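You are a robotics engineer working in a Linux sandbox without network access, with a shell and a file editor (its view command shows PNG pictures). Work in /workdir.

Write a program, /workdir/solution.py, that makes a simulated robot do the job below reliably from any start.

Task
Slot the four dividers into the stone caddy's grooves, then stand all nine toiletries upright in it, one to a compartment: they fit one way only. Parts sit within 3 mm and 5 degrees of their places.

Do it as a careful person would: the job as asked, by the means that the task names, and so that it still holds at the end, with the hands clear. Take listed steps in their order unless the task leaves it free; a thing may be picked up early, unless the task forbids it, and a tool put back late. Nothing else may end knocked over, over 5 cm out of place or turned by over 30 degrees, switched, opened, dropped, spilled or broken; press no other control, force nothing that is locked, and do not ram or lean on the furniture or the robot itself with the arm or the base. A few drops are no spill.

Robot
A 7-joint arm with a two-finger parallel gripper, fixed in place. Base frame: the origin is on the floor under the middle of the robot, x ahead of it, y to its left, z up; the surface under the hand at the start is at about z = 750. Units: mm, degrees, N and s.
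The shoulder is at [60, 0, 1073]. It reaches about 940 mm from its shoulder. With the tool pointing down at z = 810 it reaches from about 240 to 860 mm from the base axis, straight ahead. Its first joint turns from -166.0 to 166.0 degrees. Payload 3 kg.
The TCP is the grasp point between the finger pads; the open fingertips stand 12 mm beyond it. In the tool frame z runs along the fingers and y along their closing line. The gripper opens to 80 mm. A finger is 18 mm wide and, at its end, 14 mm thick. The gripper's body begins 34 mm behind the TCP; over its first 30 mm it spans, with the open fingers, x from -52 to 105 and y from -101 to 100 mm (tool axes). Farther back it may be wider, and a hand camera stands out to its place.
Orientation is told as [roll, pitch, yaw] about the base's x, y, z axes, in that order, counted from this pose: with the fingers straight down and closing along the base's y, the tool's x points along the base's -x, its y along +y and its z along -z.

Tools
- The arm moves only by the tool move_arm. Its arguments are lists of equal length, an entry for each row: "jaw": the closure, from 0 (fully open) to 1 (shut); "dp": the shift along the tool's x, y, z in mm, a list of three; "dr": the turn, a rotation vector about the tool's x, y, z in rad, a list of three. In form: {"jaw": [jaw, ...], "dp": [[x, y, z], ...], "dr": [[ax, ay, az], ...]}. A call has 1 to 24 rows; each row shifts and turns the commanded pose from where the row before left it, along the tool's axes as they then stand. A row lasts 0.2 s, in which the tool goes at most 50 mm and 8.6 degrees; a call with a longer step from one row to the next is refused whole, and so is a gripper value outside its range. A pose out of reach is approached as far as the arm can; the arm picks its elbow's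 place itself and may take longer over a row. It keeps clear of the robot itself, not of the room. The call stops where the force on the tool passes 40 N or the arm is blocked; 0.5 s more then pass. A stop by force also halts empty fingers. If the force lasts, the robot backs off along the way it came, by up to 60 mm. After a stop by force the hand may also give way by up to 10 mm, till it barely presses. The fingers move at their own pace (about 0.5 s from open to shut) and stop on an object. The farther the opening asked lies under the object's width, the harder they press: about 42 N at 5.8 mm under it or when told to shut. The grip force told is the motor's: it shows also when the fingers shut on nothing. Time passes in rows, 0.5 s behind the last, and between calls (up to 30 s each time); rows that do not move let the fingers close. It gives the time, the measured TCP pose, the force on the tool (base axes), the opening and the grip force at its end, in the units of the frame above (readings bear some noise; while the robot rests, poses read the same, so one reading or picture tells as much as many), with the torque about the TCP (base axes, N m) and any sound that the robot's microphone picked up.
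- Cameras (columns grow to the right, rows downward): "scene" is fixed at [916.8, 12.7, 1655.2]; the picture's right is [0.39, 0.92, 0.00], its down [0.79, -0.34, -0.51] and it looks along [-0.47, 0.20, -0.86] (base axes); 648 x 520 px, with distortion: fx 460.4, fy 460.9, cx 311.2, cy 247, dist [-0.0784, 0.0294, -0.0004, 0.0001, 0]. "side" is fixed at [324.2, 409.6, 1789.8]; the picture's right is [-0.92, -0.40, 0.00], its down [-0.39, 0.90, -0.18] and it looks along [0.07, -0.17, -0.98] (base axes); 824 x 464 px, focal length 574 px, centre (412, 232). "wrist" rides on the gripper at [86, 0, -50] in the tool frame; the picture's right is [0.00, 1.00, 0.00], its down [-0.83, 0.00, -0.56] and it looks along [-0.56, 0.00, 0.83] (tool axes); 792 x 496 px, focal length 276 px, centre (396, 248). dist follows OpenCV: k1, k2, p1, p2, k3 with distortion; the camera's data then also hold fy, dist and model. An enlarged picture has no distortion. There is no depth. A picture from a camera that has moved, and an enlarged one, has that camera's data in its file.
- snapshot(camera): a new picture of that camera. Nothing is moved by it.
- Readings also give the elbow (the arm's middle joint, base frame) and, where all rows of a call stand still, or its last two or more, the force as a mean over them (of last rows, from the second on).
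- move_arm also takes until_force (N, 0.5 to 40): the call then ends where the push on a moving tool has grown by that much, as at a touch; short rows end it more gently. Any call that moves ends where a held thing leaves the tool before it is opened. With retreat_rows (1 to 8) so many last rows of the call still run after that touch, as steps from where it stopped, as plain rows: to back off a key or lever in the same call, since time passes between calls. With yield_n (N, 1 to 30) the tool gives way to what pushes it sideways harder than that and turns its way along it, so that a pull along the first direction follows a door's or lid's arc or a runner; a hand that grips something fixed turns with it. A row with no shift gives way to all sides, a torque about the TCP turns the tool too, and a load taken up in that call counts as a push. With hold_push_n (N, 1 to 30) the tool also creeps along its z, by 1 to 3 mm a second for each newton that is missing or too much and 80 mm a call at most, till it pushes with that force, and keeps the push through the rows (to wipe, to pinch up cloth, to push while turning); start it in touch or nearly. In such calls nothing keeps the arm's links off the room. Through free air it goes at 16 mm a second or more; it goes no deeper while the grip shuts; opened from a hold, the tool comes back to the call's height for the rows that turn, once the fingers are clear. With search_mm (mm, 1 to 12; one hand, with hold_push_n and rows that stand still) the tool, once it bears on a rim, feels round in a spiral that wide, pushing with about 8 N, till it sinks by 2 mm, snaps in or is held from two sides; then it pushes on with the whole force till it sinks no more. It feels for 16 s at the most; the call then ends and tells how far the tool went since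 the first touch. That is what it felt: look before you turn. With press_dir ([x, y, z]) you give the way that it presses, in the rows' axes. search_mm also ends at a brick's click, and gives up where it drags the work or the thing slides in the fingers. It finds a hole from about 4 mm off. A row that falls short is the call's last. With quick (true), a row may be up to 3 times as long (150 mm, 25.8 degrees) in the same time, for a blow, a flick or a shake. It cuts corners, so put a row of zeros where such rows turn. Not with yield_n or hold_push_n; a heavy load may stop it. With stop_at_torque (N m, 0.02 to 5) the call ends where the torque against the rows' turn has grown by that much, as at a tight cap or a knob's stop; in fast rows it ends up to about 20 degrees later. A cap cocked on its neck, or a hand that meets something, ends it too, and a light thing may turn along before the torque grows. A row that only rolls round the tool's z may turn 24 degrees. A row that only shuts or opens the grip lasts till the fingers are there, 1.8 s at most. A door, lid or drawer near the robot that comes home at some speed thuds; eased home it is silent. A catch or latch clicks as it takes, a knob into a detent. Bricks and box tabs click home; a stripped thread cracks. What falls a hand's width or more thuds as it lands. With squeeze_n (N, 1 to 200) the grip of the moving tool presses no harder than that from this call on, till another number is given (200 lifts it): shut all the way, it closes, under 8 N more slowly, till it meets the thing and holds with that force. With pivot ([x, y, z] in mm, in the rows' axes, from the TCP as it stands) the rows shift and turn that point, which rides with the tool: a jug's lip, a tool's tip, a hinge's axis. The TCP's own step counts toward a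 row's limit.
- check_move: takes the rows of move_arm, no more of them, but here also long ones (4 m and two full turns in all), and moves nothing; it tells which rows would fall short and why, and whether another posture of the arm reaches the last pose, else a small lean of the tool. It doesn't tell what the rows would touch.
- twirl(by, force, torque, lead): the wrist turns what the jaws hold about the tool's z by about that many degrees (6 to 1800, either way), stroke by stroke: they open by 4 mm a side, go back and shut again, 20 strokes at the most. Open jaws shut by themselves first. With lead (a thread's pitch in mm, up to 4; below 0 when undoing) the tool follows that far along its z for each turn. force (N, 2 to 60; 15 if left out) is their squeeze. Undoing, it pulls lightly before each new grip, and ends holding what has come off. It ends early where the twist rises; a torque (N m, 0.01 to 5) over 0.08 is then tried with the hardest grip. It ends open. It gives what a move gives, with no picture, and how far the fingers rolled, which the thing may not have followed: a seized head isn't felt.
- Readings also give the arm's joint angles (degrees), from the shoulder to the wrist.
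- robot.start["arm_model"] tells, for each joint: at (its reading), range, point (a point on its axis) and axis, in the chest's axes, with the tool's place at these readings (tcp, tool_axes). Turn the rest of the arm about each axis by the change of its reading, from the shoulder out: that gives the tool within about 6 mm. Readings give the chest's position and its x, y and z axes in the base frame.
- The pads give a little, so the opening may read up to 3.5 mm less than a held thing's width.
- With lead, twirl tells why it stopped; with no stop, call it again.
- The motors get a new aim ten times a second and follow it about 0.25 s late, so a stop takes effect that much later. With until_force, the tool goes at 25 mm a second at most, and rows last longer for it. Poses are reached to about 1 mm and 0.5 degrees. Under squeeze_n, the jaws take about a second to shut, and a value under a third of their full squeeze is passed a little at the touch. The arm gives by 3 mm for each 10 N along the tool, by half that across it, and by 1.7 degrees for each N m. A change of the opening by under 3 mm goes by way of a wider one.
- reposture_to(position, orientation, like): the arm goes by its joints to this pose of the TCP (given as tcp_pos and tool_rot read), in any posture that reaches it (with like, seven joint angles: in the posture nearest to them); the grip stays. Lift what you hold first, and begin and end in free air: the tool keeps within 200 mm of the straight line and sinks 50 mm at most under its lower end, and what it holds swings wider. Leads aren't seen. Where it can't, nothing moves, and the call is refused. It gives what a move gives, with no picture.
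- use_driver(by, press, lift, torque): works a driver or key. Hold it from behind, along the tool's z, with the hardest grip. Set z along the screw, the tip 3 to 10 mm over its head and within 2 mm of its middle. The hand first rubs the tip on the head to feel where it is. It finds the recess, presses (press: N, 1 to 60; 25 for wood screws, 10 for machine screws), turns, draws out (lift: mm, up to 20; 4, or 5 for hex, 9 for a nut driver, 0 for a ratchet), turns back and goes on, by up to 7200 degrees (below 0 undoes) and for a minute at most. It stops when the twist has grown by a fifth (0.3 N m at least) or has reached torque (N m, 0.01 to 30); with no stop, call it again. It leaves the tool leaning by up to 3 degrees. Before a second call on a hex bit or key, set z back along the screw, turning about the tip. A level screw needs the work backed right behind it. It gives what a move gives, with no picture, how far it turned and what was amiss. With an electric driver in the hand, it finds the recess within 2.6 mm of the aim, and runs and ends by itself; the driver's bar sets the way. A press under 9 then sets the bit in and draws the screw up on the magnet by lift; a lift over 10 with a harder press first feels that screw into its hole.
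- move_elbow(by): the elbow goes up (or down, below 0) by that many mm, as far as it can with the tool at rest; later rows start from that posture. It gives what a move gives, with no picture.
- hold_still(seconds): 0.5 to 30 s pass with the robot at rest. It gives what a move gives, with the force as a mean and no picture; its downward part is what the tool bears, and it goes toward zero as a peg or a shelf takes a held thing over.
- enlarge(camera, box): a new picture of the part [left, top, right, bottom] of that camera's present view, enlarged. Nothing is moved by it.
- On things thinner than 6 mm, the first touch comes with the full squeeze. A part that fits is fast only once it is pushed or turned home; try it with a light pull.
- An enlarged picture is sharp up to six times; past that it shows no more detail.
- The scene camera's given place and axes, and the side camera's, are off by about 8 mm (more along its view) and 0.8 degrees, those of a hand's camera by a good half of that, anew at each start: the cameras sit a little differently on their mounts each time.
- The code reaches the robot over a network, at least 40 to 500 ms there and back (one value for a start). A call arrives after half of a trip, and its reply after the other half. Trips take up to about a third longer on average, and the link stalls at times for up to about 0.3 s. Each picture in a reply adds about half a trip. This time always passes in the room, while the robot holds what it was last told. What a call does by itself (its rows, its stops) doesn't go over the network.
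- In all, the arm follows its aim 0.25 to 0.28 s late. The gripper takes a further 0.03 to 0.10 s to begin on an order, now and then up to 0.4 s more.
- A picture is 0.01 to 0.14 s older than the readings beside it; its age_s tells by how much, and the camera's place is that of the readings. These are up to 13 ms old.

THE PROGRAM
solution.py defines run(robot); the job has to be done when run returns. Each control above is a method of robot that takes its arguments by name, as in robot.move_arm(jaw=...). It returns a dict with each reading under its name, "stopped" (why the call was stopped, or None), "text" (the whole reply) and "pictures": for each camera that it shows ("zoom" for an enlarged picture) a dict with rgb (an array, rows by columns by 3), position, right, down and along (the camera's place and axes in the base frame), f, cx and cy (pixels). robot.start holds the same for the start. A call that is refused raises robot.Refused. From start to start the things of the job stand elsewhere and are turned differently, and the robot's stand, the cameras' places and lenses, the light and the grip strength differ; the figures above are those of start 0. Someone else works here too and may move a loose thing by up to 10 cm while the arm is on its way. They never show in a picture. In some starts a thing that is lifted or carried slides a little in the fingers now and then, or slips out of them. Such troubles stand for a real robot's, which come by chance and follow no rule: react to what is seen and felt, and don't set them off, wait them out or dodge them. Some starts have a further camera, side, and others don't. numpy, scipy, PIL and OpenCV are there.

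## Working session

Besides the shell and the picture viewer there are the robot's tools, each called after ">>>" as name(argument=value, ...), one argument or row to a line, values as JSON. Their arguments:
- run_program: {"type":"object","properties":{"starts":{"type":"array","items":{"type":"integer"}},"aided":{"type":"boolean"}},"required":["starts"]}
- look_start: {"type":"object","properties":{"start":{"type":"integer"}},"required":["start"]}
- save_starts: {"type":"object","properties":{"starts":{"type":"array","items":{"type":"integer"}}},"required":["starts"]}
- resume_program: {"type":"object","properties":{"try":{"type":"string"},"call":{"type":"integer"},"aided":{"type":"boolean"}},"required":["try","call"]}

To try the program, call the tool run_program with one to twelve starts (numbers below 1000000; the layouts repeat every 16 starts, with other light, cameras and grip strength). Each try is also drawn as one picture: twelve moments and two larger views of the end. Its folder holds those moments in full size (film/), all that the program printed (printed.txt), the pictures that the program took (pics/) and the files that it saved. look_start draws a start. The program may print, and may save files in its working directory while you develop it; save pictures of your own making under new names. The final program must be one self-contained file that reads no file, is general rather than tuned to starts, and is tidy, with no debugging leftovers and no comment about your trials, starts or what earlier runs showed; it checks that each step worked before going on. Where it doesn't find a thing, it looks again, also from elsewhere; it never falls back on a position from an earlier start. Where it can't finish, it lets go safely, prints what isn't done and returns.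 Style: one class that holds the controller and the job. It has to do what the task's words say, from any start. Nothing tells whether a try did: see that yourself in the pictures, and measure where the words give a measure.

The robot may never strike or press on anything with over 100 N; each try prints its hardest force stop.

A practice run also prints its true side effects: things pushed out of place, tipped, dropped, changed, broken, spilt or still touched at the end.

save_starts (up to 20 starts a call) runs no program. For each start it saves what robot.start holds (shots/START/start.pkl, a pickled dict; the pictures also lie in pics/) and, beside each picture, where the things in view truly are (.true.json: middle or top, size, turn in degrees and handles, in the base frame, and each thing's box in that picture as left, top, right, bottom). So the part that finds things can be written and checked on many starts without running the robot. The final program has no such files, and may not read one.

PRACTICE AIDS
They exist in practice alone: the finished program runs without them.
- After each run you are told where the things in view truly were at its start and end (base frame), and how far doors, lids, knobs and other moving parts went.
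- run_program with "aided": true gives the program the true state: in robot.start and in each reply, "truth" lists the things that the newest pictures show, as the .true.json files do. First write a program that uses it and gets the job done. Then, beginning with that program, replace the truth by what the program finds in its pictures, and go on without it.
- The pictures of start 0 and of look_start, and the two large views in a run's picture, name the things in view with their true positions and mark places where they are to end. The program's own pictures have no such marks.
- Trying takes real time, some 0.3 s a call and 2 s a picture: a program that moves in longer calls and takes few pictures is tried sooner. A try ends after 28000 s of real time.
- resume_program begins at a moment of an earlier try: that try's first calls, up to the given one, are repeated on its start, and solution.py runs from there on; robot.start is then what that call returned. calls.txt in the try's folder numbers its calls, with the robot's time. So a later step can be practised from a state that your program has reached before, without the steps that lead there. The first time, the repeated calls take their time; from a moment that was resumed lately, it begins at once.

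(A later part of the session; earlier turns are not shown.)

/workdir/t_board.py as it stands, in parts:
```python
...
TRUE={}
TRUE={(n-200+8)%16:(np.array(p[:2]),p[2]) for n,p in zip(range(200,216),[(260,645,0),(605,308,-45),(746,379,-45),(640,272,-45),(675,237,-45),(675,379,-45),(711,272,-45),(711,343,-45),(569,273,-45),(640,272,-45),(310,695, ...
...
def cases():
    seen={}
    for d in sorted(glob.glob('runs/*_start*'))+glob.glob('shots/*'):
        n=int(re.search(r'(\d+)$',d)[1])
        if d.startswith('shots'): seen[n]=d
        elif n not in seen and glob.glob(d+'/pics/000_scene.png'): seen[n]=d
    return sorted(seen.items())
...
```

View /workdir/end_views2.png

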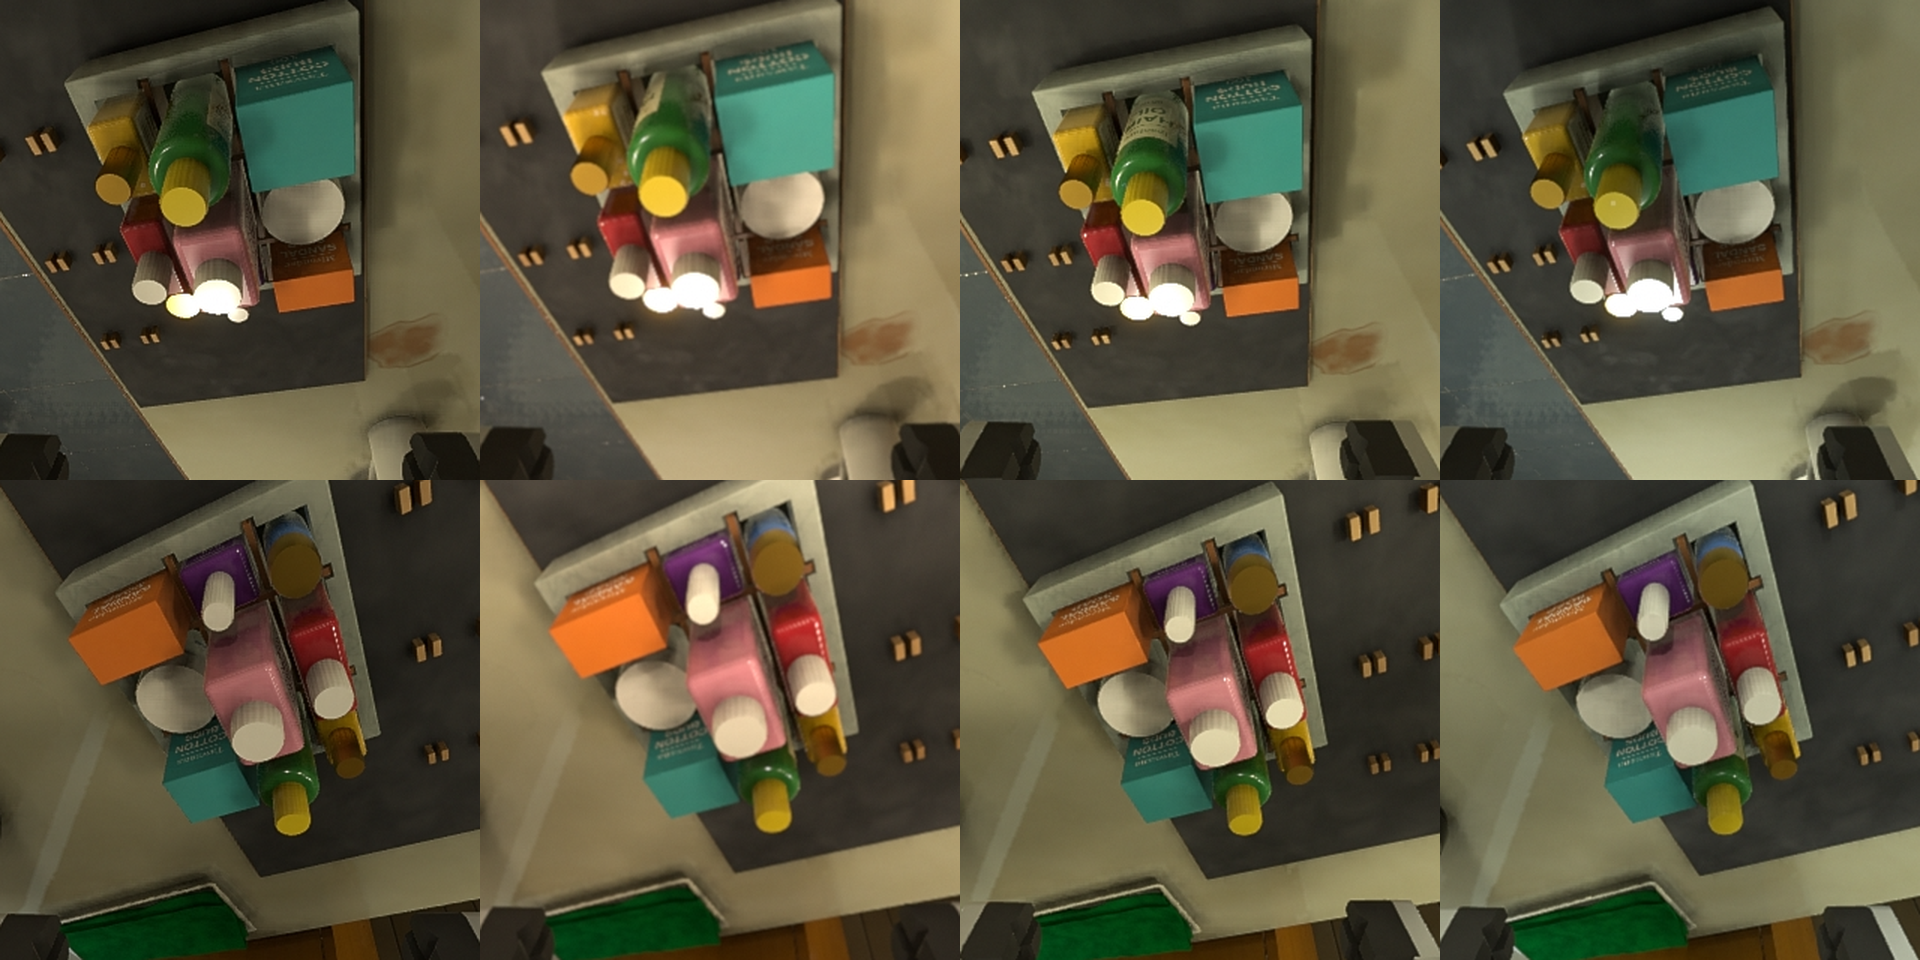

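```bash
cd /workdir; awk '$3!="OK"' b0.txt b1.txt; python3 - <<'E'
import t_board as T
bad=[int(l.split()[0]) for f in ('b0.txt','b1.txt') for l in open(f) if l.split()[2]!='OK']
C=dict(T.cases())
for n in bad: print(n,C[n],T.TRUE[n%16])
E
cmp solution.py solution_final_033.py && echo unchanged
```

```text
248 21/-10 (280,650,-10) 0.80 (610,530,-40) 0.31 (190,640,10) 0.27
248 shots/248 (array([260, 645]), 0)
unchanged
```

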